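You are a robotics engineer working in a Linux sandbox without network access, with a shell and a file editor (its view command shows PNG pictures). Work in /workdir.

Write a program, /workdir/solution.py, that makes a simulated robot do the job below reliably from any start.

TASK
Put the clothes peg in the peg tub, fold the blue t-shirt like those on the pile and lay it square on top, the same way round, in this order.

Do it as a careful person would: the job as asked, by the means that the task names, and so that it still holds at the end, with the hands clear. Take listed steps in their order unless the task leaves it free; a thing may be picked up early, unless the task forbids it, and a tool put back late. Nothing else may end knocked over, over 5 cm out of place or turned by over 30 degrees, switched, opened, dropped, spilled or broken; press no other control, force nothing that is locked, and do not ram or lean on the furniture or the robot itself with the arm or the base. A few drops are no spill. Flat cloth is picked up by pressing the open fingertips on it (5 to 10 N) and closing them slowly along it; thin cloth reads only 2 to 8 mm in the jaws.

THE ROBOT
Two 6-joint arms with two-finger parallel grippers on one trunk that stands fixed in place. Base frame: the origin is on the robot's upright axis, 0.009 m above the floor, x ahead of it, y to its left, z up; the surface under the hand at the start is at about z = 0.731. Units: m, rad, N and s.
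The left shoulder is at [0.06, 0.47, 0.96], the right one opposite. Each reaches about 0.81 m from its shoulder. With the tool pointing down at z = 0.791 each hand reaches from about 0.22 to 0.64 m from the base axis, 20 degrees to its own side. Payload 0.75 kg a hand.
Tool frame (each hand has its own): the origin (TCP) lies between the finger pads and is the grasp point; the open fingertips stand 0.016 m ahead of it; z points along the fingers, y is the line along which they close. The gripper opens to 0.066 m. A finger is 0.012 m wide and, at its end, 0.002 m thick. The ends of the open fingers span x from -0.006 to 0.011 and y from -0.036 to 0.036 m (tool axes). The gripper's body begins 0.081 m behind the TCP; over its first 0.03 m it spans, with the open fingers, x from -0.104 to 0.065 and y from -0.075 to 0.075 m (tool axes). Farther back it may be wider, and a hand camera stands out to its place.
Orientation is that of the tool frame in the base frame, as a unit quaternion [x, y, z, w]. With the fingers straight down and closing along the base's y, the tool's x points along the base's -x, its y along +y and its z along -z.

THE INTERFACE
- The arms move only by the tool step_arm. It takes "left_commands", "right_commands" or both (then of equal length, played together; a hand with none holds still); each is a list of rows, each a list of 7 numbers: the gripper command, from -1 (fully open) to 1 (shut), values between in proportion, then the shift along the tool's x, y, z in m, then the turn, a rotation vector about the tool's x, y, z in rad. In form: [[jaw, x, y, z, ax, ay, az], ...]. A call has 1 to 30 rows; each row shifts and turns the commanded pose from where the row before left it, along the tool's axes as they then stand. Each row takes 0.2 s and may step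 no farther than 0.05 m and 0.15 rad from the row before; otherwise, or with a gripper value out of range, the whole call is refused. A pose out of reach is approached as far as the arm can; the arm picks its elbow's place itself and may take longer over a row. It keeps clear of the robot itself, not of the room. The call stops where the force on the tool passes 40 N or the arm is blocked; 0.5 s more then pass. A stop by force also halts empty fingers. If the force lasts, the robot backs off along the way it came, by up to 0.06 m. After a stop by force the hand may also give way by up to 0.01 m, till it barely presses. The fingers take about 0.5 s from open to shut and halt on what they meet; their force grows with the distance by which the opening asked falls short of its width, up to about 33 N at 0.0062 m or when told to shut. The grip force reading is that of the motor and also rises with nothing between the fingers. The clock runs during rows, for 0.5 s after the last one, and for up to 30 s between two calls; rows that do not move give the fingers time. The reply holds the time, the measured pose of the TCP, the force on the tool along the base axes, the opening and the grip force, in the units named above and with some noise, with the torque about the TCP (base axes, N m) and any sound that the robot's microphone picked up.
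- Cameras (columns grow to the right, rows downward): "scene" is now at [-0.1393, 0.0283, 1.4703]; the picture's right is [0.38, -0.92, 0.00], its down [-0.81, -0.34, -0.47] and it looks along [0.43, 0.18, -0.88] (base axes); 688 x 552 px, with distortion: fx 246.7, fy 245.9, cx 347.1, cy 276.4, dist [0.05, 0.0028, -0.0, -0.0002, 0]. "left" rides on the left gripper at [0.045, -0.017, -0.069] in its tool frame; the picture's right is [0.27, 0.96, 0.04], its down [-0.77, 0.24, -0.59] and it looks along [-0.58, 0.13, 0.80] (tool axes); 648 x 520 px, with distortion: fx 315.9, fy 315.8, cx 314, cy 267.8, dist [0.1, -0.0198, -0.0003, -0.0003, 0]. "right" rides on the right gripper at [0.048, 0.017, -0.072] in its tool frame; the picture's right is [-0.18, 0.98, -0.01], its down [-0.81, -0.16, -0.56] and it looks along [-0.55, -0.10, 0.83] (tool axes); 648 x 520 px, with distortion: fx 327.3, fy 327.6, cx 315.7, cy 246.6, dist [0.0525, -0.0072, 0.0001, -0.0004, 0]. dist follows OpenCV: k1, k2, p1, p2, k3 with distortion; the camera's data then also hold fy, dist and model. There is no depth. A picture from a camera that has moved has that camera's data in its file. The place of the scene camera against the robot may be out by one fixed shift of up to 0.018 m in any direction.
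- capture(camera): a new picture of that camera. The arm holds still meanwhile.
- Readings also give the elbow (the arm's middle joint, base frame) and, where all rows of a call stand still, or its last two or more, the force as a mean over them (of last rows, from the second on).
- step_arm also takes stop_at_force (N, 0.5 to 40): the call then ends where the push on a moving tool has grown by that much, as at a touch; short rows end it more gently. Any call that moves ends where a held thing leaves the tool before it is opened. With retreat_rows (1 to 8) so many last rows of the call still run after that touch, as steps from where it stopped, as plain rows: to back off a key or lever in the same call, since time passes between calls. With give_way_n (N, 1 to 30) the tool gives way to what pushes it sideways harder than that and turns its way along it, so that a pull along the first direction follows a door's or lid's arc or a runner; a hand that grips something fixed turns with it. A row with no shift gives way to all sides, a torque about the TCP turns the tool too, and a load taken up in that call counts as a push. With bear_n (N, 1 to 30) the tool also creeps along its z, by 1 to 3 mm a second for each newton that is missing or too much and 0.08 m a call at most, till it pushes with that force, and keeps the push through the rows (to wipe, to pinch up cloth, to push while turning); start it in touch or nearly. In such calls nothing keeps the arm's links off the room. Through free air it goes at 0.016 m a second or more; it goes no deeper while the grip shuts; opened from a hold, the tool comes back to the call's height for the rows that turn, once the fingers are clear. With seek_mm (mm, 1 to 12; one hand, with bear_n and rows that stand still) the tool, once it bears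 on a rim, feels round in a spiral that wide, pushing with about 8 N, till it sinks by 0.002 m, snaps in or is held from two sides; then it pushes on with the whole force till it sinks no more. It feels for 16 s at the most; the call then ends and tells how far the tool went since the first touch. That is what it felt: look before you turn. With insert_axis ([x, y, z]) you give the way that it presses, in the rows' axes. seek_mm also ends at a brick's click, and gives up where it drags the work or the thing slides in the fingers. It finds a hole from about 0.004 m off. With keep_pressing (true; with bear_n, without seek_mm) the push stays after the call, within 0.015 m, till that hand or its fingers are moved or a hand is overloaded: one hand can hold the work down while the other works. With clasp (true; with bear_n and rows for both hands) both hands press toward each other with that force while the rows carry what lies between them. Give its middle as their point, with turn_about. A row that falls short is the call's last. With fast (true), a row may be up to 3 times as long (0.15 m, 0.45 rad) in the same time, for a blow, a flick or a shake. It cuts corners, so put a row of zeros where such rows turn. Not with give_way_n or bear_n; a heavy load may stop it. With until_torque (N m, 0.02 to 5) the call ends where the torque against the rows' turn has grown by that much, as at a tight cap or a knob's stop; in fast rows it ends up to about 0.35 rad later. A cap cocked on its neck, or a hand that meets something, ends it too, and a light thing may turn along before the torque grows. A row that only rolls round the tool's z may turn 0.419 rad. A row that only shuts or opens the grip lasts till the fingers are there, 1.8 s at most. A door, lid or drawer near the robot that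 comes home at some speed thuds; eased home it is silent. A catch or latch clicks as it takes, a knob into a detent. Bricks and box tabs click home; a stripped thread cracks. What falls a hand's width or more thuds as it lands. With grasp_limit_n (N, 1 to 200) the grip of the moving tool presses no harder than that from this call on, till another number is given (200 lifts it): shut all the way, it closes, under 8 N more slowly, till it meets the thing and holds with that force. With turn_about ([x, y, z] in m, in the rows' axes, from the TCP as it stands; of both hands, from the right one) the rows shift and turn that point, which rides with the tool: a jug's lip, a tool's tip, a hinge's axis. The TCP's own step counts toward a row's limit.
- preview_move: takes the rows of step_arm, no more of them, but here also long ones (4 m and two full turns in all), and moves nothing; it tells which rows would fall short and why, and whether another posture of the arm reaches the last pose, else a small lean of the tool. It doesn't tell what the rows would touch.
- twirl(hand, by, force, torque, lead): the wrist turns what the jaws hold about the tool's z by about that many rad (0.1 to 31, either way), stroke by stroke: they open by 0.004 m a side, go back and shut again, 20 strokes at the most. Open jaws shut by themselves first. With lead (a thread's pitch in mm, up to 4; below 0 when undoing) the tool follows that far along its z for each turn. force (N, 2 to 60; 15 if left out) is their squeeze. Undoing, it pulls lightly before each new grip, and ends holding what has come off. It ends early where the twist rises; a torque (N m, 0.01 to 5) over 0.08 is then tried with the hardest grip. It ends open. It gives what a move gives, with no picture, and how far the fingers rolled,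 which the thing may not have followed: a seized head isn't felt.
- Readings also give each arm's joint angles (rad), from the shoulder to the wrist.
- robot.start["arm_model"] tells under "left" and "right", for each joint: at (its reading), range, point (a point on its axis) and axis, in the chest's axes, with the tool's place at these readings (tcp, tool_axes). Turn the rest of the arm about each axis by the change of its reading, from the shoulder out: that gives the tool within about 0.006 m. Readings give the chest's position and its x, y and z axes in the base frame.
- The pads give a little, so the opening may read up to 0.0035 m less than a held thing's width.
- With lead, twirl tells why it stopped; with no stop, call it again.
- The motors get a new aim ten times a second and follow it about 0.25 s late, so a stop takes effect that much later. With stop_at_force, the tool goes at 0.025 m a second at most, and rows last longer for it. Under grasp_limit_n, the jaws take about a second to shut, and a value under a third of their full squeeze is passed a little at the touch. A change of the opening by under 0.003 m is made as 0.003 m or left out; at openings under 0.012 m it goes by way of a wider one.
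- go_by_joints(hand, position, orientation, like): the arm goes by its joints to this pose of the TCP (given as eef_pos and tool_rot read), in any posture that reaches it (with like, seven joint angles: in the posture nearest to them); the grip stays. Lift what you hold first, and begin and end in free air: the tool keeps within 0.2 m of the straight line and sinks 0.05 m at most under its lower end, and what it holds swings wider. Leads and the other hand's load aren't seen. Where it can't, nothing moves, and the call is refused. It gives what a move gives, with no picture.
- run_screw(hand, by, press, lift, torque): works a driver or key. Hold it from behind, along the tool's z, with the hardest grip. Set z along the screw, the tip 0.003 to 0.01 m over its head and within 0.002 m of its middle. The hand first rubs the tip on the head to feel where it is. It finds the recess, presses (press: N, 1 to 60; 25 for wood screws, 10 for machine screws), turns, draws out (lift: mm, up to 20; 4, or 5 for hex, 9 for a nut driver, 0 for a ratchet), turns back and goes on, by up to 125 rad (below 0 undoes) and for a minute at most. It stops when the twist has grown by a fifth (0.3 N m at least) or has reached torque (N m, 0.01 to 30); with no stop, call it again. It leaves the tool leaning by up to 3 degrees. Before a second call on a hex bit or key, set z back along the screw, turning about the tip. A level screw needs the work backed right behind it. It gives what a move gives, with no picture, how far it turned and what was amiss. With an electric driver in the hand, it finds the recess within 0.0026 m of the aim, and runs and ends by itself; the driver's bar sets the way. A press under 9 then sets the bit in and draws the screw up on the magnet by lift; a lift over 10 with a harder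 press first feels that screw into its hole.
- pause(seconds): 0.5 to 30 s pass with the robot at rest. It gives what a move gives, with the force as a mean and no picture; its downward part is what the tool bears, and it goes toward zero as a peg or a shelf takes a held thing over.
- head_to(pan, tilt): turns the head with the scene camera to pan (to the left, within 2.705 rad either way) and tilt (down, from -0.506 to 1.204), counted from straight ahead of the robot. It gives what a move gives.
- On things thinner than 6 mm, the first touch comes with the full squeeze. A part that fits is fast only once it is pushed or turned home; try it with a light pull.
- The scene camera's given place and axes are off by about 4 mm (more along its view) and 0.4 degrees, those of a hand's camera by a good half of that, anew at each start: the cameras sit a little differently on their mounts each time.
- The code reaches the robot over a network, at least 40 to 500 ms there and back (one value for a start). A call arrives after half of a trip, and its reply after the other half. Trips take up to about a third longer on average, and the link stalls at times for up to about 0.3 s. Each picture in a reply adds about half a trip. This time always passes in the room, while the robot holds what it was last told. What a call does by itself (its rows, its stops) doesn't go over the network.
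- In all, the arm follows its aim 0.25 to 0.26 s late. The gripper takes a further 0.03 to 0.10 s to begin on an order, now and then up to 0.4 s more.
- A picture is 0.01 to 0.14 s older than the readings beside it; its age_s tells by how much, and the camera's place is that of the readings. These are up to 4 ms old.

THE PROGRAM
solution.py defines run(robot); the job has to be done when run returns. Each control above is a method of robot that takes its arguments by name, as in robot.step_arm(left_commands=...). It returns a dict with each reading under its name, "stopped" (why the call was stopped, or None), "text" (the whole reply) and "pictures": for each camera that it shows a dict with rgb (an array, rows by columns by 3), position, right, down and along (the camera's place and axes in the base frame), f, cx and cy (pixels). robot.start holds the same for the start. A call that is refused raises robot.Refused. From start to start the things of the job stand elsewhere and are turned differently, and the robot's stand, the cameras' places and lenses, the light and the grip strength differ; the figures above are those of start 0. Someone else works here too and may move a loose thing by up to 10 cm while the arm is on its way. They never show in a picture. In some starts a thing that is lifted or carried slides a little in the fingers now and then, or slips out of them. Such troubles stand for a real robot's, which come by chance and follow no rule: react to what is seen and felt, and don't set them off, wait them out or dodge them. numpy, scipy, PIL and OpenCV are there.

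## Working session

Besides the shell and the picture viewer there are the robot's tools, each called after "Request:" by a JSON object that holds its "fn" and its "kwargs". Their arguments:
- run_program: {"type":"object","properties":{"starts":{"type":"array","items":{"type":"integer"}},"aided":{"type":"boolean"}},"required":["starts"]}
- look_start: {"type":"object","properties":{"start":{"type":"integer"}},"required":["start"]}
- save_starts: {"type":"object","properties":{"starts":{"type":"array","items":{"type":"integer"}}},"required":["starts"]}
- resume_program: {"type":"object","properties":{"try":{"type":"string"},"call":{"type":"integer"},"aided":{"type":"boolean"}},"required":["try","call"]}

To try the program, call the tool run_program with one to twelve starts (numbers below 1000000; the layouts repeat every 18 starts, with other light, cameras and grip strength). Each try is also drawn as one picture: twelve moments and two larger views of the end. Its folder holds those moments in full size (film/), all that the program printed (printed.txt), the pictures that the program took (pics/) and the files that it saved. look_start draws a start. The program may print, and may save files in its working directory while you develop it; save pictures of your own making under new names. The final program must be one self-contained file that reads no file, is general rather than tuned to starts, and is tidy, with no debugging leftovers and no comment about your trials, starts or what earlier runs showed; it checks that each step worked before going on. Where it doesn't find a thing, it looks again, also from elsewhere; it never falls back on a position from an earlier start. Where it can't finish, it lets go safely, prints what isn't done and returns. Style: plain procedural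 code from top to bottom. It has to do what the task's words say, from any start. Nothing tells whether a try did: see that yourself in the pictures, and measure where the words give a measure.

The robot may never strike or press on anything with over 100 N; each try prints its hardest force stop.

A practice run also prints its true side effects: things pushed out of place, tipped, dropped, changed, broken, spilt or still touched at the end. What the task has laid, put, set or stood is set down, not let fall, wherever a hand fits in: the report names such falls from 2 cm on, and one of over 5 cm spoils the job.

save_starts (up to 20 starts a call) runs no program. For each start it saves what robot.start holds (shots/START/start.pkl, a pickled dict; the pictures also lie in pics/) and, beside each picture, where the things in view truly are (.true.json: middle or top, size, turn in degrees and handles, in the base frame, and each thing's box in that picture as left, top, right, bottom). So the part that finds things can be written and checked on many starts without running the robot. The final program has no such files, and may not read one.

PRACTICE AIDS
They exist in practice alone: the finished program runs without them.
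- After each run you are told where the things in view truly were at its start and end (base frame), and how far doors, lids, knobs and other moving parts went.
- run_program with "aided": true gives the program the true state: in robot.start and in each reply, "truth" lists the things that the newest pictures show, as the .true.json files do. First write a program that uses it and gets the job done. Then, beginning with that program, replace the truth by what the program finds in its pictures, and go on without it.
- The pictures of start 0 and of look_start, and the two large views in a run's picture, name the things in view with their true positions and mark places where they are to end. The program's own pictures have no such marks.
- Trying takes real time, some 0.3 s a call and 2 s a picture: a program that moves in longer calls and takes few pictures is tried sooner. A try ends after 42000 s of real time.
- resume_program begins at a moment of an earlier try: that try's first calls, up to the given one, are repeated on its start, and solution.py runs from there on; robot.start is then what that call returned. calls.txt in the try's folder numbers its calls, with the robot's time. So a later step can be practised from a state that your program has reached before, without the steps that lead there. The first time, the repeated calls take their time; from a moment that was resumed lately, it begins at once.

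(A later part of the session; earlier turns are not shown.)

```bash
cd /workdir; wc -l src/*.py; cat src/0_head.py src/b_motion.py
```

```text
   72 src/0_head.py
  221 src/a_vision.py
  230 src/b_motion.py
  166 src/c_peg.py
  247 src/d_fold.py
   70 src/z_debug.py
 1006 total
"""Puts the clothes peg in its tub, folds the blue t-shirt and lays it on the pile."""

import contextlib
import re

import cv2
import numpy as np
from scipy import ndimage, optimize
from scipy.spatial.transform import Rotation

RED, GREEN, BLUE = 0, 1, 2
UP = np.array([0.0, 0.0, 1.0])

CELL = 0.002
GRID = np.stack(np.meshgrid(np.arange(0.10, 0.90, CELL), np.arange(-0.70, 0.70, CELL)), axis=-1)
WORK_AREA = (GRID[..., 0] > 0.22) & (GRID[..., 0] < 0.80) & (np.abs(GRID[..., 1]) < 0.54)

# Left halves of the things' outlines, as (along, across) in metres.
TUB_OUTLINE = np.array([[-0.0545, 0], [-0.0545, 0.04], [-0.049, 0.0455], [0.049, 0.0455], [0.0545, 0.04], [0.0545, 0]])
PILE_OUTLINE = np.array([[-0.109, 0], [-0.105, 0.07], [-0.095, 0.084], [0.088, 0.09], [0.1, 0.065], [0.11, 0.05],
                         [0.097, 0.028], [0.093, 0]])
SHIRT_OUTLINE = np.array([[0, 0], [0, 0.166], [0.265, 0.166], [0.25, 0.203], [0.34, 0.26], [0.405, 0.15],
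                          [0.44, 0.072], [0.455, 0.057], [0.435, 0]])
HALVED_OUTLINE = np.array([[0.211, 0], [0.211, 0.16], [0.25, 0.166], [0.265, 0.2], [0.31, 0.21], [0.36, 0.166],
                           [0.41, 0.164], [0.41, 0.135], *SHIRT_OUTLINE[-3:]])
PILE_SIZE = np.array([0.229, 0.189])
TUB_HEIGHT, PILE_HEIGHT, PACKET_HEIGHT, CLOTH = 0.04, 0.041, 0.058, 0.003
ROUGH_TABLE_HEIGHT = 0.74

UPPER_ARM, FOREARM, HAND, FINGERTIP = 0.3058, 0.3, 0.2157, 0.016
MOST_STRETCH, MOST_SHOULDER_PITCH = 0.591, 1.378
JOINT_FRICTION = np.array([0.004, 0.010, 0.010])
FINGERS_DOWN = Rotation.from_quat([0, 1, 0, 0])
WIDE, EMPTY = 0.066, 0.0008
HEAD_POSE = {"pan": 0.0, "tilt": 0.95}

PEG_GRIP_HEIGHT = 0.005
SHARED_SPOT = np.array([0.4, 0.0])

PILE_WORK_SPOT = {"middle": np.array([0.385, -0.13]), "heading": 3, "play": 0.015}
WORK_REACH, STAND_CLEARANCE = 0.78, 0.197
PUSH_HEIGHT, PUSH_LEAN, PUSH_REACH, LONGEST_PUSH = 0.008, 17, 0.665, 0.12
PUSH_CURVE, PUSH_DRIFT, PILE_SIDE_NORMAL = 70, 0.03, 88

HALF_FOLD, HALF_FOLD_GRIP = 0.205, 0.14
# The held fold's way down: how far left of its last place, and how high.
HALF_FOLD_PATH = ((0.225, 0.29), (0.225, 0.235), (0.19, 0.19), (0.14, 0.175), (0.08, 0.13), (0.03, 0.07), (0, 0.02))
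SIDE_FOLD_GRIPS = ((0.388, 0.098), (0.241, 0.1))
SIDE_FOLD_FORCE, FOUR_LAYERS, TAUT_LAG = 11, 0.0059, 0.013
# The held fold's way over the pile: along it, to its left, above it, the fold's turn and its slope in degrees.
SIDE_FOLD_PATH = ((-0.022, 0.075, 0.37, 3, 4), (-0.022, 0.06, 0.32, 3, 4), (0.003, -0.035, 0.225, 4, 4),
                  (0.01, -0.121, 0.173, 6, 12), (0.003, -0.046, 0.141, 4, 9), (-0.005, 0.02, 0.078, 2, 5),
                  (-0.005, 0.059, 0.026, 2, 0))


def direction(heading):
    return np.array([np.cos(np.radians(heading)), np.sin(np.radians(heading))])


def heading_of(vector):
    return np.degrees(np.arctan2(vector[1], vector[0]))


def turned(points, heading):
    cos, sin = direction(heading)
    return np.asarray(points) @ np.array([[cos, sin], [-sin, cos]])


def mirrored(half_outline):
    return np.vstack([half_outline, half_outline[::-1] * [1, -1]])


# ---------------------------------------------------------------- moving
# A pose is [x, y, z, yaw, lean_x, lean_y]: the middle of the fingertips as the scene camera places it, with z
# counted from the table, then the hand's turn about the vertical and the lean of its fingers in degrees.

def pose(point, height, yaw=0.0, lean=0.0):
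    return np.array([point[0], point[1], height, yaw, *(lean * direction(yaw))])


def raised(aim, by):
    return aim + [0, 0, by, 0, 0, 0]


def rotation_of(aim):
    lean = Rotation.from_rotvec(np.radians([aim[5], -aim[4], 0]))
    return lean * Rotation.from_rotvec(np.radians([0, 0, aim[3]])) * FINGERS_DOWN


def from_shoulder(arm, point):
    return point[:2] + arm["shift"][:2] - arm["shoulder"][:2]


def wrist_of(arm, aims):
    """The wrist's place, counted from the shoulder."""
    lean = np.radians(aims[..., 4:])
    angle = np.linalg.norm(lean, axis=-1, keepdims=True)
    fingers = np.concatenate([lean * np.sinc(angle / np.pi), -np.cos(angle)], axis=-1)
    return aims[..., :3] + arm["shift"] - HAND * fingers - arm["shoulder"]


def joint_angles(wrist):
    """The arm's swing, the upper arm's pitch from the vertical and the elbow's bend."""
    span = np.linalg.norm(wrist, axis=-1)
    at_shoulder = np.arccos(np.clip((UPPER_ARM ** 2 + span ** 2 - FOREARM ** 2) / (2 * UPPER_ARM * span), -1, 1))
    at_elbow = np.arccos(np.clip((UPPER_ARM ** 2 + FOREARM ** 2 - span ** 2) / (2 * UPPER_ARM * FOREARM), -1, 1))
    swing = np.arctan2(wrist[..., 1], wrist[..., 0])
    return np.stack([swing, np.arccos(wrist[..., 2] / span) - at_shoulder, np.pi - at_elbow], axis=-1)


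def reachable(arm, aims):
    wrist = wrist_of(arm, aims)
    return (np.linalg.norm(wrist, axis=-1) < MOST_STRETCH) & (joint_angles(wrist)[..., 1] < MOST_SHOULDER_PITCH)


def into_reach(arm, aim):
    """The pose, leaning away from the shoulder as far as the reach demands, and drawn in if that is not enough."""
    outward = direction(heading_of(from_shoulder(arm, aim)))
    options = aim + np.outer(np.arange(0, 85, 0.5), [0, 0, 0, 0, *outward])
    for _ in range(100):
        if reachable(arm, options).any():
            return options[np.argmax(reachable(arm, options))]
        options[:, :2] -= 0.003 * outward
        if _ == 2: log("    ! drawn in", arm["side"], aim.round(3))  #DBG
    return aim


def command_for(arm, aim):
    """The TCP pose to ask for, so that the soft joints come to rest at this pose and press as wanted."""
    aim = into_reach(arm, aim)
    rotation, tip, wrist = rotation_of(aim), aim[:3] + arm["shift"] - arm["shoulder"], wrist_of(arm, aim)
    angles = joint_angles(wrist)
    arm["slack"] = np.clip(arm["slack"] + (angles - arm.get("angles", angles)) / 0.008, -1, 1)
    arm["angles"] = angles
    outward = np.array([np.cos(angles[0]), np.sin(angles[0]), 0])
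    sideways = np.cross(UP, outward)
    elbow = UPPER_ARM * (np.sin(angles[1]) * outward + np.cos(angles[1]) * UP)
    upper_lever, fore_lever = elbow @ outward, (wrist - elbow) @ outward
    extra = JOINT_FRICTION * arm["slack"] - [0, 0.048 * upper_lever + 0.04 * fore_lever, 0.048 * fore_lever]
    extra += arm["push"] * np.array([0, tip @ outward / 265, (tip - elbow) @ outward / 227])
    position = tip - rotation.apply(UP * FINGERTIP)
    for pivot, vector in ((wrist, np.cross(UP, tip - wrist) * arm["push"] / 100), (elbow, sideways * extra[2]),
                          (0, sideways * extra[1] + UP * extra[0])):
        turn = Rotation.from_rotvec(vector)
        position, rotation = pivot + turn.apply(position - pivot), turn * rotation
    return position + arm["shoulder"], rotation


def reading(arm, name):
    return np.array(arm["reply"][f"{arm['side']}_{name}"])


def tool_pose(arm):
    return reading(arm, "eef_pos"), Rotation.from_quat(reading(arm, "tool_rot"))


def fingertips(arm):
    position, rotation = tool_pose(arm)
    return position + rotation.apply(UP * FINGERTIP) - arm["shift"]


def holds(arm):
    return reading(arm, "gripper_width") > EMPTY


def new_arm(robot, side):
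    sign = 1 if side == "left" else -1
    arm = {"robot": robot, "side": side, "sign": sign, "shoulder": np.array([0.06, 0.47 * sign, 0.96]),
           "reply": robot.start, "opening": WIDE, "slack": 0, "push": 0,
           "shift": UP * ROUGH_TABLE_HEIGHT, "floor": 0.001, "twist": 0}
    arm["aim"] = np.append(fingertips(arm), [0, 0, 0])
    arm["command"] = command_for(arm, arm["aim"])[0], FINGERS_DOWN
    return arm


def rows_to(arms, aims):
    """The rows, as many for each hand, that take the commanded poses on to these aims."""
    goals = [command_for(arm, aim) for arm, aim in zip(arms, aims)]
    shifts = [goal[0] - arm["command"][0] for arm, goal in zip(arms, goals)]
    turns = [(arm["command"][1].inv() * goal[1]).as_rotvec() for arm, goal in zip(arms, goals)]
    count = 1 + int(max(np.linalg.norm(shifts, axis=1).max() / 0.0495, np.linalg.norm(turns, axis=1).max() / 0.149))
    rows = []
    for arm, goal, shift, turn in zip(arms, goals, shifts, turns):
        axes = arm["command"][1] * Rotation.from_rotvec(np.outer(np.arange(count) / count, turn))
        jaw = float(np.clip(1 - 2 * arm["opening"] / WIDE, -1, 1))
        rows.append([[jaw, *step, *(turn / count).tolist()] for step in axes.inv().apply(shift / count).tolist()])
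        arm["command"] = goal
    return list(zip(*rows))


def move(arms, path, step=0.04, opening=None, **guard):
    """Takes the hands along a path with a pose for each in every entry; tells whether the guard let them finish."""
    aims, last = [], np.array([arm["aim"] for arm in arms])
    for goal in np.reshape(path, (-1, len(arms), 6)):
        change = goal - last
        count = max(np.linalg.norm(change[:, :3], axis=1).max() / step, np.linalg.norm(change[:, 3:], axis=1).max() / 7)
        aims += list(np.linspace(last, goal, int(count) + 2)[1:])
        last = goal
    for arm in arms:
        arm["opening"] = arm["opening"] if opening is None else opening
    done, setbacks = 0, 0
    while done < len(aims):
        rows, reached = [], []
        while done < len(aims) and len(rows) < 24:
            new_rows = rows_to(arms, aims[done])
            done += 1
            rows, reached = rows + new_rows, reached + [done] * len(new_rows)
        commands = {f"{arm['side']}_commands": [row[k] for row in rows[:30]] for k, arm in enumerate(arms)}
        reply = arms[0]["robot"].step_arm(**commands, **guard)
        cut_short = re.search(r"(stopped in|out of reach.*?) row (\d+)", reply["text"])
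        if cut_short:
            done, setbacks = reached[max(0, min(int(cut_short[2]), len(rows)) - 1)], setbacks + 1
        for arm, aim in zip(arms, aims[done - 1]):
            arm["reply"], arm["aim"] = reply, aim
            if reply["stopped"]:
                arm["command"] = tool_pose(arm)
            elif cut_short or len(rows) > 30:
                arm["command"] = command_for(arm, aim)
                trim(arm, 1.0)
        note(arms, reply)  #DBG
        if guard and reply["stopped"]:
            return False
        if setbacks > 6 or re.search("force on the tool passed|was blocked", reply["text"]):
            raise RuntimeError("an arm could not go its way")
    return True


def trim(arm, turn_share=0.3):
    """Makes the next move good for what the hand now lacks of its aim."""
    aim = into_reach(arm, arm["aim"])
    turn = Rotation.from_rotvec((tool_pose(arm)[1] * rotation_of(aim).inv()).as_rotvec() * turn_share)
    arm["command"] = arm["command"][0] + fingertips(arm) - aim[:3], turn * arm["command"][1]


def set_jaws(arms, opening):
    move(arms, [arm["aim"] for arm in arms], opening=opening)


def rise(arms, by):
    for arm in arms:
        arm["push"] = 0
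    move(arms, [raised(arm["aim"], by) for arm in arms])


def press(arms, force):
    """Lowers the hovering hands, and rolls them, until both fingertips of each share about this force."""
    for arm in arms:
        free_force, free_moment = np.clip(reading(arm, "ft_force")[2], -1, 3), reading(arm, "moment")
        trim(arm)
        arm["push"], yaw, gain, roll = 0.7 * force, arm["aim"][3], 1.2, 0
        move([arm], raised(arm["aim"], 0.008 - arm["aim"][2]), step=0.01)
        trace = []  #DBG
        for _ in range(16):
            load = reading(arm, "ft_force")[2] - free_force
            uneven = (reading(arm, "moment") - free_moment)[:2] @ direction(yaw) / (max(load, 8) * arm["opening"] / 2)
            gain *= 0.5 if roll * uneven < 0 else 1
            roll = gain * np.sign(uneven) if load > 3 and abs(uneven) > 0.45 else 0
            sink = 0.003 if load < 0.4 * force else 0.0015 if load < 0.8 * force else 0
            if load > 3: trace.append("%.0f/%.1f" % (load, uneven))  #DBG
            if not roll and not sink:
                break
            move([arm], arm["aim"] + [0, 0, -sink, 0, *(roll * direction(yaw + 90))])
        show("press", [arm], *trace)  #DBG
        if load < 0.4 * force:
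            raise RuntimeError("the fingers did not find the table")


def park(arms):
    """Takes the hands up and out of the scene camera's view."""
    homes = [pose((0.36, 0.51 * arm["sign"]), 0.25) for arm in arms]
    ways = [0.75 * arm["aim"] + 0.25 * home for arm, home in zip(arms, homes)]
    move(arms, [[raised(way, max(0, 0.2 - way[2])) for way in ways], homes], step=0.047)


def set_down(arms):
    """Lowers whatever the hands hold until it rests, lets go and clears the hands."""
    for arm in arms:
        arm["push"], arm["aim"] = 0, np.append(fingertips(arm), arm["aim"][3:])
    laden = [arm for arm in arms if arm["opening"] == 0 and holds(arm)]
    for arm in arms:
        if not (arm["opening"] == 0 and holds(arm)):
            rise([arm], max(0, 0.15 - arm["aim"][2]))
            park([arm])
    if laden:
        move(laden, [raised(arm["aim"], 0.012 - arm["aim"][2]) for arm in laden], stop_at_force=10)
        set_jaws(laden, 0.04)
        rise(laden, 0.12)
        park(laden)


def capture(arm):
    """A picture from the hand's camera, placed in the frame of the poses."""
    picture = arm["robot"].capture(camera=arm["side"])["pictures"][arm["side"]]
    return {**picture, "position": picture["position"] - arm["shift"]}


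def look(arms):
    """A picture from the scene camera, placed in the frame of the poses."""
    picture = arms[0]["robot"].capture(camera="scene")["pictures"]["scene"]
    return {**picture, "position": picture["position"] - UP * arms[1]["shift"]}
```

```bash
cd /workdir; cat src/c_peg.py src/d_fold.py
```

```text
def seek(arms, name, finder, close_by=False):
    """What the finder makes of a scene picture; failing that, of other views, and of close ones from the hands."""
    found = finder(look(arms))
    for pan, tilt in ((0.35, 1.1), (-0.35, 0.8)):
        if found is None:
            log("    ! looking again for", name)  #DBG
            park(arms)
            arms[0]["robot"].head_to(pan=pan, tilt=tilt)
            found = finder(look(arms))
            arms[0]["robot"].head_to(**HEAD_POSE)
    for arm in arms:
        if found is None and close_by:
            for side in np.arange(0.42, 0.05, -0.08):
                move([arm], pose((0.5, side * arm["sign"]), 0.2, -90 * arm["sign"]))
                found = finder(capture(arm))
                if found is not None:
                    break
            log("    ! by hand", side, found)  #DBG
            park([arm])
    if found is None:
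        raise RuntimeError(f"the {name} was not found")
    return found


def calibrate(arm, arms):
    """Ties the hand's readings to the table by a touch, and to the scene camera by the shirt's print."""
    for _ in range(3):
        scene = look(arms)
        view = top_view(scene, CLOTH)
        mask = shirt_mask(view)
        if mask is None:
            mask = seek(arms, "blue t-shirt", lambda picture: shirt_mask(top_view(picture, CLOTH)))
        spot = find_print(view, mask)
        hover = pose(GRID[mask].mean(0) if spot is None else spot, 0.028, -50 * arm["sign"], 10)
        move([arm], [raised(hover, 0.1), hover], opening=WIDE)
        close_up = capture(arm)
        press([arm], 6)
        error = UP * (fingertips(arm) - 0.002)
        arm["shift"], arm["aim"] = arm["shift"] + error, raised(arm["aim"], -error[2])
        rise([arm], 0.08)
        area = within(hover, 0.08)
        by_scene = find_print(top_view(scene, CLOTH + error[2] * (arm is arms[1])), area)
        by_hand = find_print(top_view(close_up, CLOTH + error[2]), area)
        log("cal", arm["side"], arm["shift"][2].round(4), by_scene, by_hand)  #DBG
        if by_scene is not None and by_hand is not None and np.linalg.norm(by_hand - by_scene) < 0.035:
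            arm["shift"][:2] += by_hand - by_scene
            arm["aim"] = arm["aim"] - [*(by_hand - by_scene), 0, 0, 0, 0]
            return
        park([arm])


# ---------------------------------------------------------------- the peg

def peg_pose(arm, middle, heading, height):
    """A pose across the peg, leaning along it no more than the reach demands."""
    bearing = heading_of(from_shoulder(arm, middle))
    yaw = bearing + (heading - bearing + 90) % 180 - 90
    options = np.array([pose(middle, height, yaw, lean) for lean in range(36)])
    return options[np.argmax(reachable(arm, options))]


def pick_peg(arm, peg, ground):
    """Takes the peg from a surface of this height, by the hand's own camera; tells whether it is held."""
    move([arm], peg_pose(arm, peg["middle"], peg["heading"], 0.11), opening=WIDE)
    for _ in range(4):
        hover = peg_pose(arm, peg["middle"], peg["heading"], 0.045)
        move([arm], hover)
        peg = find_peg(top_view(capture(arm), ground + 0.012), within(hover, 0.14))
        log("peg", arm["side"], hover.round(3), peg)  #DBG
        if peg is None:
            break
        if np.linalg.norm(peg["middle"] - hover[:2]) < 0.012:
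            trim(arm)
            grasp = peg_pose(arm, peg["middle"], peg["heading"], ground + PEG_GRIP_HEIGHT)
            move([arm], [raised(grasp, 0.025), grasp], step=0.015, opening=0.05)
            set_jaws([arm], 0)
            show("peg", [arm])  #DBG
            break
    rise([arm], 0.07)
    show("peg up", [arm])  #DBG
    return 0.006 < reading(arm, "gripper_width") < 0.035


def hand_over_peg(arm, view):
    """Sets the peg down crosswise on a plain spot that both hands reach."""
    room = ndimage.minimum_filter(ndimage.distance_transform_edt(tint(view, BLUE, RED) > 0.12), size=(37, 1)) * CELL
    merit = np.minimum(room, 0.025) - 0.3 * np.linalg.norm(GRID - SHARED_SPOT, axis=-1)
    spot = GRID.reshape(-1, 2)[np.argmax(merit)]
    aim = pose(spot, CLOTH + PEG_GRIP_HEIGHT, -90 * arm["sign"], np.linalg.norm(arm["aim"][4:]))
    move([arm], [raised(aim, 0.07), raised(aim, 0.02), aim])
    set_jaws([arm], 0.04)
    rise([arm], 0.05)


def fetch_peg(arms, area):
    """Gets the peg into the left hand, by way of the right one where it lies too far off."""
    left, right = arms
    for _ in range(7):
        peg = seek(arms, "clothes peg", lambda picture: find_peg(top_view(picture, 0.012), area, 0.38), close_by=True)
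        view = top_view(look(arms), CLOTH)
        cloth = shirt_mask(view)
        arm = left if np.linalg.norm(from_shoulder(left, peg["middle"])) < 0.66 else right
        if pick_peg(arm, peg, 0 if cloth is None else CLOTH * sample(cloth, [peg["middle"]])[0]):
            if arm is left:
                rise([left], 0.07)
                return
            hand_over_peg(right, view)
        park([arm])
    raise RuntimeError("the peg could not be picked up")


def lower_into_tub(arms, tub, offset):
    """Lays the peg that the left hand holds on the floor of the tub, which that hand sees shifted by this offset."""
    left = arms[0]
    for _ in range(6):
        aim = peg_pose(left, tub["middle"] + offset, tub["heading"], PEG_GRIP_HEIGHT + 0.004)
        move([left], raised(aim, 0.145))
        tub = find_tub(look(arms)) or tub
        log("tub", left["aim"], tub["middle"], offset)  #DBG
        if not holds(left):
            return
        if np.linalg.norm(tub["middle"] + offset - aim[:2]) > 0.006:
            continue
        move([left], [raised(aim, 0.145), raised(aim, TUB_HEIGHT + 0.012)])
        trim(left)
        free = reading(left, "ft_force")[2]
        move([left], raised(aim, TUB_HEIGHT - 0.016), step=0.01)
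        show("rim", [left], free)  #DBG
        if reading(left, "ft_force")[2] - free < 4:
            move([left], aim, step=0.012)
            show("in tub", [left])  #DBG
            set_jaws([left], reading(left, "gripper_width") + 0.014)
            rise([left], 0.06)
            return
        rise([left], 0.1)
    raise RuntimeError("the peg could not be lowered into the tub")


def look_into_tub(arms, tub):
    """The tub, how far from there the left hand's camera sees it, and whether the peg lies in it."""
    left = arms[0]
    hover = peg_pose(left, tub["middle"], tub["heading"], 0.09)
    move([left], [raised(hover, 0.07), hover - [*(0.022 * direction(hover[3])), 0, 0, 0, 0]], opening=WIDE)
    picture = capture(left)
    rise([left], 0.07)
    park([left])
    tub = seek(arms, "peg tub", find_tub, close_by=True)
    close_up = find_tub(picture, within(hover, 0.06), 0)
    if close_up is None or np.linalg.norm(close_up["middle"] - tub["middle"]) > 0.025:
        close_up = tub
    peg = find_peg(top_view(picture, 0.015), within(hover, 0.06))
    log("inside", peg and mm(peg["middle"] - close_up["middle"]), mm(close_up["middle"] - tub["middle"]))  #DBG
    inside = peg is not None and np.abs(turned(peg["middle"] - close_up["middle"], -tub["heading"])).max() < 0.032
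    return tub, close_up["middle"] - tub["middle"], inside


def put_peg_in_tub(arms):
    tub, offset, inside = look_into_tub(arms, seek(arms, "peg tub", find_tub, close_by=True))
    for _ in range(4):
        fetch_peg(arms, WORK_AREA & ~within(tub["middle"], 0.05))
        lower_into_tub(arms, tub, offset)
        tub, offset, inside = look_into_tub(arms, {"middle": arms[0]["aim"][:2], "heading": arms[0]["aim"][3]})
        if inside:
            return
    raise RuntimeError("the peg could not be put in the tub")


# ---------------------------------------------------------------- the pile

def pile_arc(pile, goal):
    """The turn and the leftward length of the gentle arc on which the pile, going sideways, ends most like the goal."""
    way = goal["middle"] - pile["middle"]
    turns = np.linspace(-1, 1, 41) * PUSH_CURVE * np.linalg.norm(way)
    misses = way @ direction(pile["heading"] + turns / 2) - PUSH_DRIFT * np.linalg.norm(way)
    turn = turns[np.argmin(np.hypot(misses / goal["play"], (pile["heading"] + turns - goal["heading"]) / 7))]
    return turn, way @ direction(pile["heading"] + turn / 2 + 90)


def along_arc(pile, turn, length):
    return {"middle": pile["middle"] + length * direction(pile["heading"] + turn / 2 + 90),
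            "heading": pile["heading"] + turn}


def on_pile(pile, points):
    """Table places of points given from the pile's middle: toward the collar, and to the left of that."""
    return pile["middle"] + turned(points, pile["heading"])


def push_path(pile, turn, length, gap):
    """Poses of two fingers against the pile's side, this far from its middle, while it goes along an arc."""
    side = np.sign(length)
    contact = (0.01 * np.radians(turn) / length, -side * gap)
    places = [along_arc(pile, share * turn, share * length) for share in np.linspace(0, 1, 10)]
    return np.array([pose(on_pile(place, contact), PUSH_HEIGHT, place["heading"] + side * PILE_SIDE_NORMAL, PUSH_LEAN)
                     for place in places])


def push(arm, path, over_table):
    """Comes down beside the pile and follows the path as far as the hand reaches; gives its last pose on it."""
    forward = np.array([*direction(path[0, 3]), 0, 0, 0, 0])
    path = path - [0, 0, 0, arm["twist"], 0, 0]
    begin = path[0] - 0.036 * forward
    move([arm], [raised(begin, 0.16), raised(begin, 0.02)], opening=WIDE)
    if over_table:
        press([arm], 5)
        arm["floor"] = np.clip(fingertips(arm)[2] - 0.002, -0.008, 0.008)
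        path[:, 4:] += (arm["aim"] - begin)[4:]
        rise([arm], 0.03)
    path = raised(path, arm["floor"])
    reach = max(PUSH_REACH, np.linalg.norm(from_shoulder(arm, path[0])) + 0.025)
    way_in = [path[0] - 0.036 * forward, path[0] - 0.02 * forward]
    for way in (way_in, [aim for aim in path if np.linalg.norm(from_shoulder(arm, aim)) < reach]):
        trim(arm)
        if not move([arm], way, step=0.015, stop_at_force=25):
            arm["floor"] += 0.003
            break
    show("push", [arm], "floor", mm(path[0, 2] - PUSH_HEIGHT), "turn %.0f" % (arm["aim"][3] - path[0, 3]))  #DBG
    end = arm["aim"]
    move([arm], [raised(end - 0.03 * forward, height) for height in (0.006, 0.14)])
    park([arm])
    return end


def slide_pile(arms, finder, goal):
    """Slides the pile sideways to the goal in short pushes, looking after each; gives where it then lies."""
    left, right = arms
    pile, gap = seek(arms, "pile", finder), 0.096
    clear_of_edge = pile["middle"][1] + 0.04
    for _ in range(10):
        turn, length = pile_arc(pile, goal)
        piles(pile)  #DBG
        if goal["leeway"][0] < -length < goal["leeway"][1]:
            return pile
        pushes = np.ceil(abs(length) / LONGEST_PUSH)
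        path = push_path(pile, turn / pushes, length / pushes, gap)
        beyond_right = length < 0 and not reachable(right, path[0] + [0, 0.02, 0, 0, 0, 0])
        arm = left if beyond_right and np.linalg.norm(from_shoulder(left, path[0])) < PUSH_REACH + 0.008 else right
        end = push(arm, path, length < 0 or pile["middle"][1] > clear_of_edge)
        before, pile = pile, seek(arms, "pile", finder)
        if np.linalg.norm(pile["middle"] - before["middle"]) > 0.03:
            # The pile's side lines up with the fingers, which shows how far the hand is turned from its reading.
            twist = pile["heading"] + np.sign(length) * PILE_SIDE_NORMAL - end[3]
            arm["twist"] += 0.8 * (np.clip(twist, -12, 12) - arm["twist"])
            gap += 0.7 * (np.clip((pile["middle"] - end[:2]) @ direction(end[3] + twist), 0.075, 0.12) - gap)
    raise RuntimeError("the pile could not be slid to its place")


def home_spot(right, pile):
    """The pile's own place, a little farther out if a shirt on it would touch the robot's stand there."""
    nearest = on_pile(pile, [(-0.125, 0.085), (-0.125, -0.085)])[:, 0].min() + right["shift"][0]
    middle = pile["middle"] + [np.clip(STAND_CLEARANCE - nearest, 0, 0.02), 0]
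    return {"middle": middle, "heading": pile["heading"], "play": 0.007, "leeway": (-0.025, 0.015)}


def work_spot(left, pile):
    """The nearest place for the pile in which the left hand reaches beyond its right edge."""
    spot = along_arc(pile, *pile_arc(pile, PILE_WORK_SPOT))
    while np.linalg.norm(from_shoulder(left, on_pile(spot, (0.06, -0.12)))) > WORK_REACH and spot["middle"][1] < 0:
        spot = along_arc(spot, 0, 0.005)
    return {**PILE_WORK_SPOT, **spot, "leeway": (-0.015, 0.1)}


# ---------------------------------------------------------------- the shirt

def pinch(arms, aims, opening, force, thickness):
    """Presses the open fingertips on the cloth and closes them, trying again where they get less than this thickness."""
    move(arms, [[raised(aim, height) for aim in aims] for height in (0.09, 0.03)], opening=opening)
    hands = arms
    for enough in (thickness, thickness, EMPTY, EMPTY):
        press(hands, force)
        set_jaws(hands, 0)
        show("close", hands)  #DBG
        for arm in hands:
            arm["push"] = 0
        move(hands, [raised(arm["aim"], 0.022) for arm in hands], step=0.01)
        show("raise", hands)  #DBG
        hands = [arm for arm in hands if reading(arm, "gripper_width") <= enough]
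        if not hands:
            return
        force += 1.5
        set_jaws(hands, opening)
    raise RuntimeError("the cloth could not be pinched up")


def carry(arms, path, step=0.035):
    """Takes the held cloth along a path; tells whether both hands still have it."""
    move(arms, path, step=step)
    show("carry", arms)  #DBG
    return all(holds(arm) for arm in arms)


def hands_on_line(middle, half, height, heading, leans=(0, 0)):
    """Poses of the left and the right hand at the ends of a line, closing across it."""
    ends = (middle + side * half * direction(heading) for side in (1, -1))
    return np.array([pose(end, height, heading, lean) for end, lean in zip(ends, leans)])


def let_go(arms, spread):
    set_jaws(arms, 0.03)
    apart = spread * direction(arms[0]["aim"][3])
    move(arms, [arm["aim"] + [*(arm["sign"] * apart), 0.08, 0, 0, 0] for arm in arms], step=0.025)
    park(arms)


def fold_in_half(arms, shirt, edge):
    """Lifts the shirt by its middle, turns it a quarter round and lays it down with the collar half on top."""
    middle, heading, half = on_shirt(shirt, (HALF_FOLD, 0)), shirt["heading"] - 90, HALF_FOLD_GRIP
    move(arms, hands_on_line(middle, half + 0.03, 0.18, heading))
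    pinch(arms, hands_on_line(middle, half, 0, heading), 0.045, 9, EMPTY)
    half += 0.002
    way_up = [hands_on_line(middle, half, 0.29, heading), hands_on_line(edge + [0, 0.1], half, 0.3, 20)]
    way_down = [hands_on_line(edge + [0, back], half, height, 0) for back, height in HALF_FOLD_PATH]
    if not (carry(arms, way_up + way_down[:1]) and carry(arms, way_down[1:], 0.025)):
        return False
    let_go(arms, 0)
    return True


def over_pile(pile, half, along, across, height, turn, slope):
    level, climb = half * direction(slope)
    poses = hands_on_line(on_pile(pile, (along, across)), level, PILE_HEIGHT + height, pile["heading"] + turn, (0, 28))
    return [raised(poses[0], -climb), raised(poses[1], climb)]


def fold_sides_onto_pile(arms, shirt, pile):
    """Hangs the halved shirt from a side's fold line and lays it to and fro on the pile, so both sides end below."""
    at_shoulder, at_fold = on_shirt(shirt, SIDE_FOLD_GRIPS)
    middle, heading = (at_shoulder + at_fold) / 2, heading_of(at_shoulder - at_fold)
    half, stretch = np.linalg.norm(at_shoulder - at_fold) / 2, 0.006
    move(arms, hands_on_line(middle, half + 0.05, 0.18, heading, (-5, 22)))
    pinch(arms, hands_on_line(middle, half, 0, heading, (-5, 22)), 0.06, SIDE_FOLD_FORCE, FOUR_LAYERS)
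    way_up = [hands_on_line(middle, half, 0.06, heading, (-5, 22)),
              hands_on_line(middle + [0.04, -0.01], half, 0.26, heading, (0, 28)),
              hands_on_line(middle + [0.07, -0.04], half, 0.41, 65, (0, 30))]
    if not carry(arms, way_up):
        return False
    for place in SIDE_FOLD_PATH:
        if not carry(arms, over_pile(pile, half + stretch, *place), 0.025):
            return False
        # A taut fold line holds the soft arms back a little.
        lag = 2 * (half + stretch) - np.linalg.norm(fingertips(arms[0]) - fingertips(arms[1]))
        log("lag", mm(stretch), mm(lag))  #DBG
        stretch = np.clip(stretch + 0.35 * (TAUT_LAG - lag), -0.005, 0.022)
    verdict(arms, "held")  #DBG
    let_go(arms, 0.02)
    return True


def make_fold(arms, outline, heading, fold, target):
    """Makes a fold in the shirt, which has to lie with this outline and about this heading; again if it slips."""
    def finder(picture):
        shirt = find_shirt(picture, outline)
        return shirt if shirt and shirt["match"] > 0.3 and abs(shirt["heading"] - heading) < 40 else None

    for _ in range(3):
        shirt = seek(arms, "smoothly lying t-shirt", finder)
        log("shirt" if heading > 100 else "halved", on_shirt(shirt, (0.435, 0)), *(round(shirt[k], 2) for k in ("heading", "scale", "match")), target, [a["shift"] for a in arms])  #DBG
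        if fold(arms, shirt, target):
            return
        log("    ! slipped")  #DBG
        set_down(arms)
    raise RuntimeError("the t-shirt kept slipping out of the fingers")


def packet_misfit(packet, pile):
    """By how much the folded shirt's worst edge misses the pile's."""
    edges = np.percentile(turned(GRID[packet] - pile["middle"], -pile["heading"]), [0.3, 99.7], axis=0)
    log("edges", mm(edges))  #DBG
    return np.abs(np.abs(edges) - PILE_SIZE / 2).max()


def fold_shirt_onto_pile(arms):
    """Only the right hand reaches the pile's place, so the pile is slid between the hands for the last fold."""
    pile = seek(arms, "pile", find_pile)
    spot, home = work_spot(arms[0], pile), home_spot(arms[1], pile)
    edge = np.array([0.4, on_pile(spot, mirrored(PILE_OUTLINE))[:, 1].max() + 0.04])
    make_fold(arms, SHIRT_OUTLINE, 180, fold_in_half, edge)
    try:
        pile = slide_pile(arms, find_pile, spot)
        mark(arms, "half", (home, pile))  #DBG
        make_fold(arms, HALVED_OUTLINE, 90, fold_sides_onto_pile, pile)
    except RuntimeError:
        set_down(arms)
        slide_pile(arms, find_pile, home)
        raise
    verdict(arms, 'laid')  #DBG
    mark(arms, "laid", (home, pile))  #DBG
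    packet = seek(arms, "folded t-shirt", find_packet)
    side_views(arms, pile)  #DBG
    slide_pile(arms, lambda picture: find_covered_pile(picture, pile, packet), home)
    verdict(arms, 'end')  #DBG
    if packet_misfit(packet, pile) > 0.025:
        raise RuntimeError("the folded t-shirt does not lie square on the pile")


def run(robot):
    arms = [new_arm(robot, "left"), new_arm(robot, "right")]
    to_do = ["putting the peg in the tub", "folding the t-shirt neatly onto the pile"]
    try:
        robot.head_to(**HEAD_POSE)
        park(arms)
        for arm in arms[::-1]:
            calibrate(arm, arms)
            park([arm])
        put_peg_in_tub(arms)
        to_do.pop(0)
        mark(arms, "peg", None)  #DBG
        fold_shirt_onto_pile(arms)
    except (RuntimeError, robot.Refused) as trouble:
        print(f"Not done: {' and '.join(to_do)} ({trouble}).")
        log("FAILED", trouble)  #DBG
        with contextlib.suppress(RuntimeError, robot.Refused):
            set_down(arms)
```

```bash
cd /workdir; cat /tmp/x.py; cat src/z_debug.py
```

```text
SIDE=False
VARIANTS={s:dict(U=[f,g],SIDE_FOLD_FORCE=12.5+1.5*f,SIDE_FOLD_GRIPS=((0.388,0.095-.003*g),(0.241,0.097-.003*g))) for s,(f,g) in zip([341,352,356,357,358,362,363,364,365,366,369,370],[(1,1),(1,-1),(-1,1)]*4)}


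import os, pickle, time, traceback
START = int(os.getcwd().split('start')[-1]); DBG = {'calls': 0}
mm = lambda a: np.round(np.array(a, float) * 1000).astype(int).tolist()
def log(*a):
    with open('log.txt', 'a') as f, np.printoptions(precision=3, suppress=True): print(*a, file=f)
def show(tag, arms, *extra):
    for a in arms:
        aim = into_reach(a, a['aim'])
        log('%3d %-6s t%3.0f %s' % (DBG['calls'], tag, a['reply']['time_s'], a['side'][0]), mm(fingertips(a)), 'e', mm(fingertips(a) - a['aim'][:3]), 'ln%.0f' % np.linalg.norm(aim[4:]), 'Fz', reading(a, 'ft_force')[2], 'mx%.2f' % tool_pose(a)[1].inv().apply(reading(a, 'moment'))[0], 'w %.1f' % (1000 * reading(a, 'gripper_width')), *extra)
def note(arms, r):
    for l in r['text'].split('\n'):
        if not l.startswith(('left_', 'right_', 'chest', 'head', 'time_s', 'left joints', 'right joints', 'stops so far')):
            log('    !', DBG['calls'], l.replace('out of reach, approached as far as the arm can', 'short')); show('!', arms)
def mark(arms, name, data):
    pickle.dump((DBG['last_move'], [{k: v for k, v in a.items() if k not in ('robot', 'reply')} for a in arms], data), open(name + '.pkl', 'wb'))
    log('mark', name, DBG['last_move'], 't', arms[0]['reply']['time_s'], 'wall', round(time.time() - DBG['t0']))
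    if name == globals().get('STOP'): raise SystemExit
def peek(arms):
    look(arms)
def hang(arms):
    look(arms); t = DBG.get('truth', {}).get('blue t-shirt')
    if t:
        a, b = [fingertips(a) + a['shift'] for a in arms]; c, h = (a + b) / 2, heading_of(a - b) - 90
        f = lambda q: mm(np.concatenate([turned((np.array(q) - c)[..., :2], -h), (np.array(q) - c)[..., 2:]], -1))
        log('HANG', f(t['corners']), 'own', f(t['own_corners']))
def piles(pile):
    T = DBG.get('truth', {}); y, w = T.get('folded yellow t-shirt'), T.get('folded white t-shirt')
    log('PILE seen', mm(pile['middle']), pile['heading'], *(('true', mm(y['centre'][:2]), y['yaw'] + 90, 'white', mm(np.subtract(w['centre'], y['centre'])[:2]), w['yaw'] - y['yaw']) if y and w else ()))
def verdict(arms, tag):
    look(arms); T = DBG.get('truth', {}); t, p = T.get('blue t-shirt'), T.get('folded yellow t-shirt')
    if t and p:
        f = lambda q: mm(turned(np.array(q)[..., :2] - p['centre'][:2], -p['yaw'] - 90))
        log('TRUE', tag, f(t['corners']), 'neck', f(t['neck']), 'own', f(t['own_corners']), 'top', mm(t['top_z'] - p['foot_top_z'][1]))
def side_views(arms, pile):
    if not globals().get('SIDE', True): return
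    for a, (al, ac), yaw in zip(arms, ((0.0, 0.17), (0.0, -0.17)), (-90, 90)):
        p = pose(on_pile(pile, (al, ac)), 0.1, pile['heading'] + yaw, 38)
        move([a], [raised(p, .08), p], opening=WIDE); capture(a); rise([a], .08); park([a])
class Spy:
    def __init__(s, r): s.r, s.start, s.Refused = r, r.start, r.Refused
    def __getattr__(s, n):
        def f(**k):
            r = getattr(s.r, n)(**k); DBG['calls'] += 1
            if n == 'step_arm': DBG['last_move'] = DBG['calls']
            if n == 'capture':
                DBG.setdefault('truth', {}).update({t['name']: t for t in r.get('truth', []) if 'centre' in t})
                DBG.setdefault('pics', {})[DBG['calls']] = (k['camera'], [a['shift'].copy() for a in DBG['arms']], [a['aim'].copy() for a in DBG['arms']], r.get('truth'))
                pickle.dump(DBG['pics'], open('pics.pkl', 'wb'))
            return r
        return f
real_run, real_new_arm = run, new_arm
def new_arm(robot, side):
    DBG.setdefault('arms', []).append(real_new_arm(robot, side)); return DBG['arms'][-1]
def run(robot):
    DBG['t0'] = time.time(); robot = Spy(robot)
    globals().update(VARIANTS.get(START, {})); log('variant', VARIANTS.get(START))
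    try:
        if STATE:
            DBG['calls'], arms, data = pickle.loads(STATE); DBG['arms'] = arms
            for a in arms: a.update(robot=robot, reply=robot.start)
            resumed(arms, data)
        else:
            real_run(robot)
    except SystemExit: pass
    except Exception: log('CRASH', traceback.format_exc()[-700:])
    log('end wall', round(time.time() - DBG['t0']))
    if globals().get('TURN_AWAY', True):
        robot.capture(camera='scene'); robot.head_to(pan=2.5, tilt=0); robot.capture(camera='scene')
```

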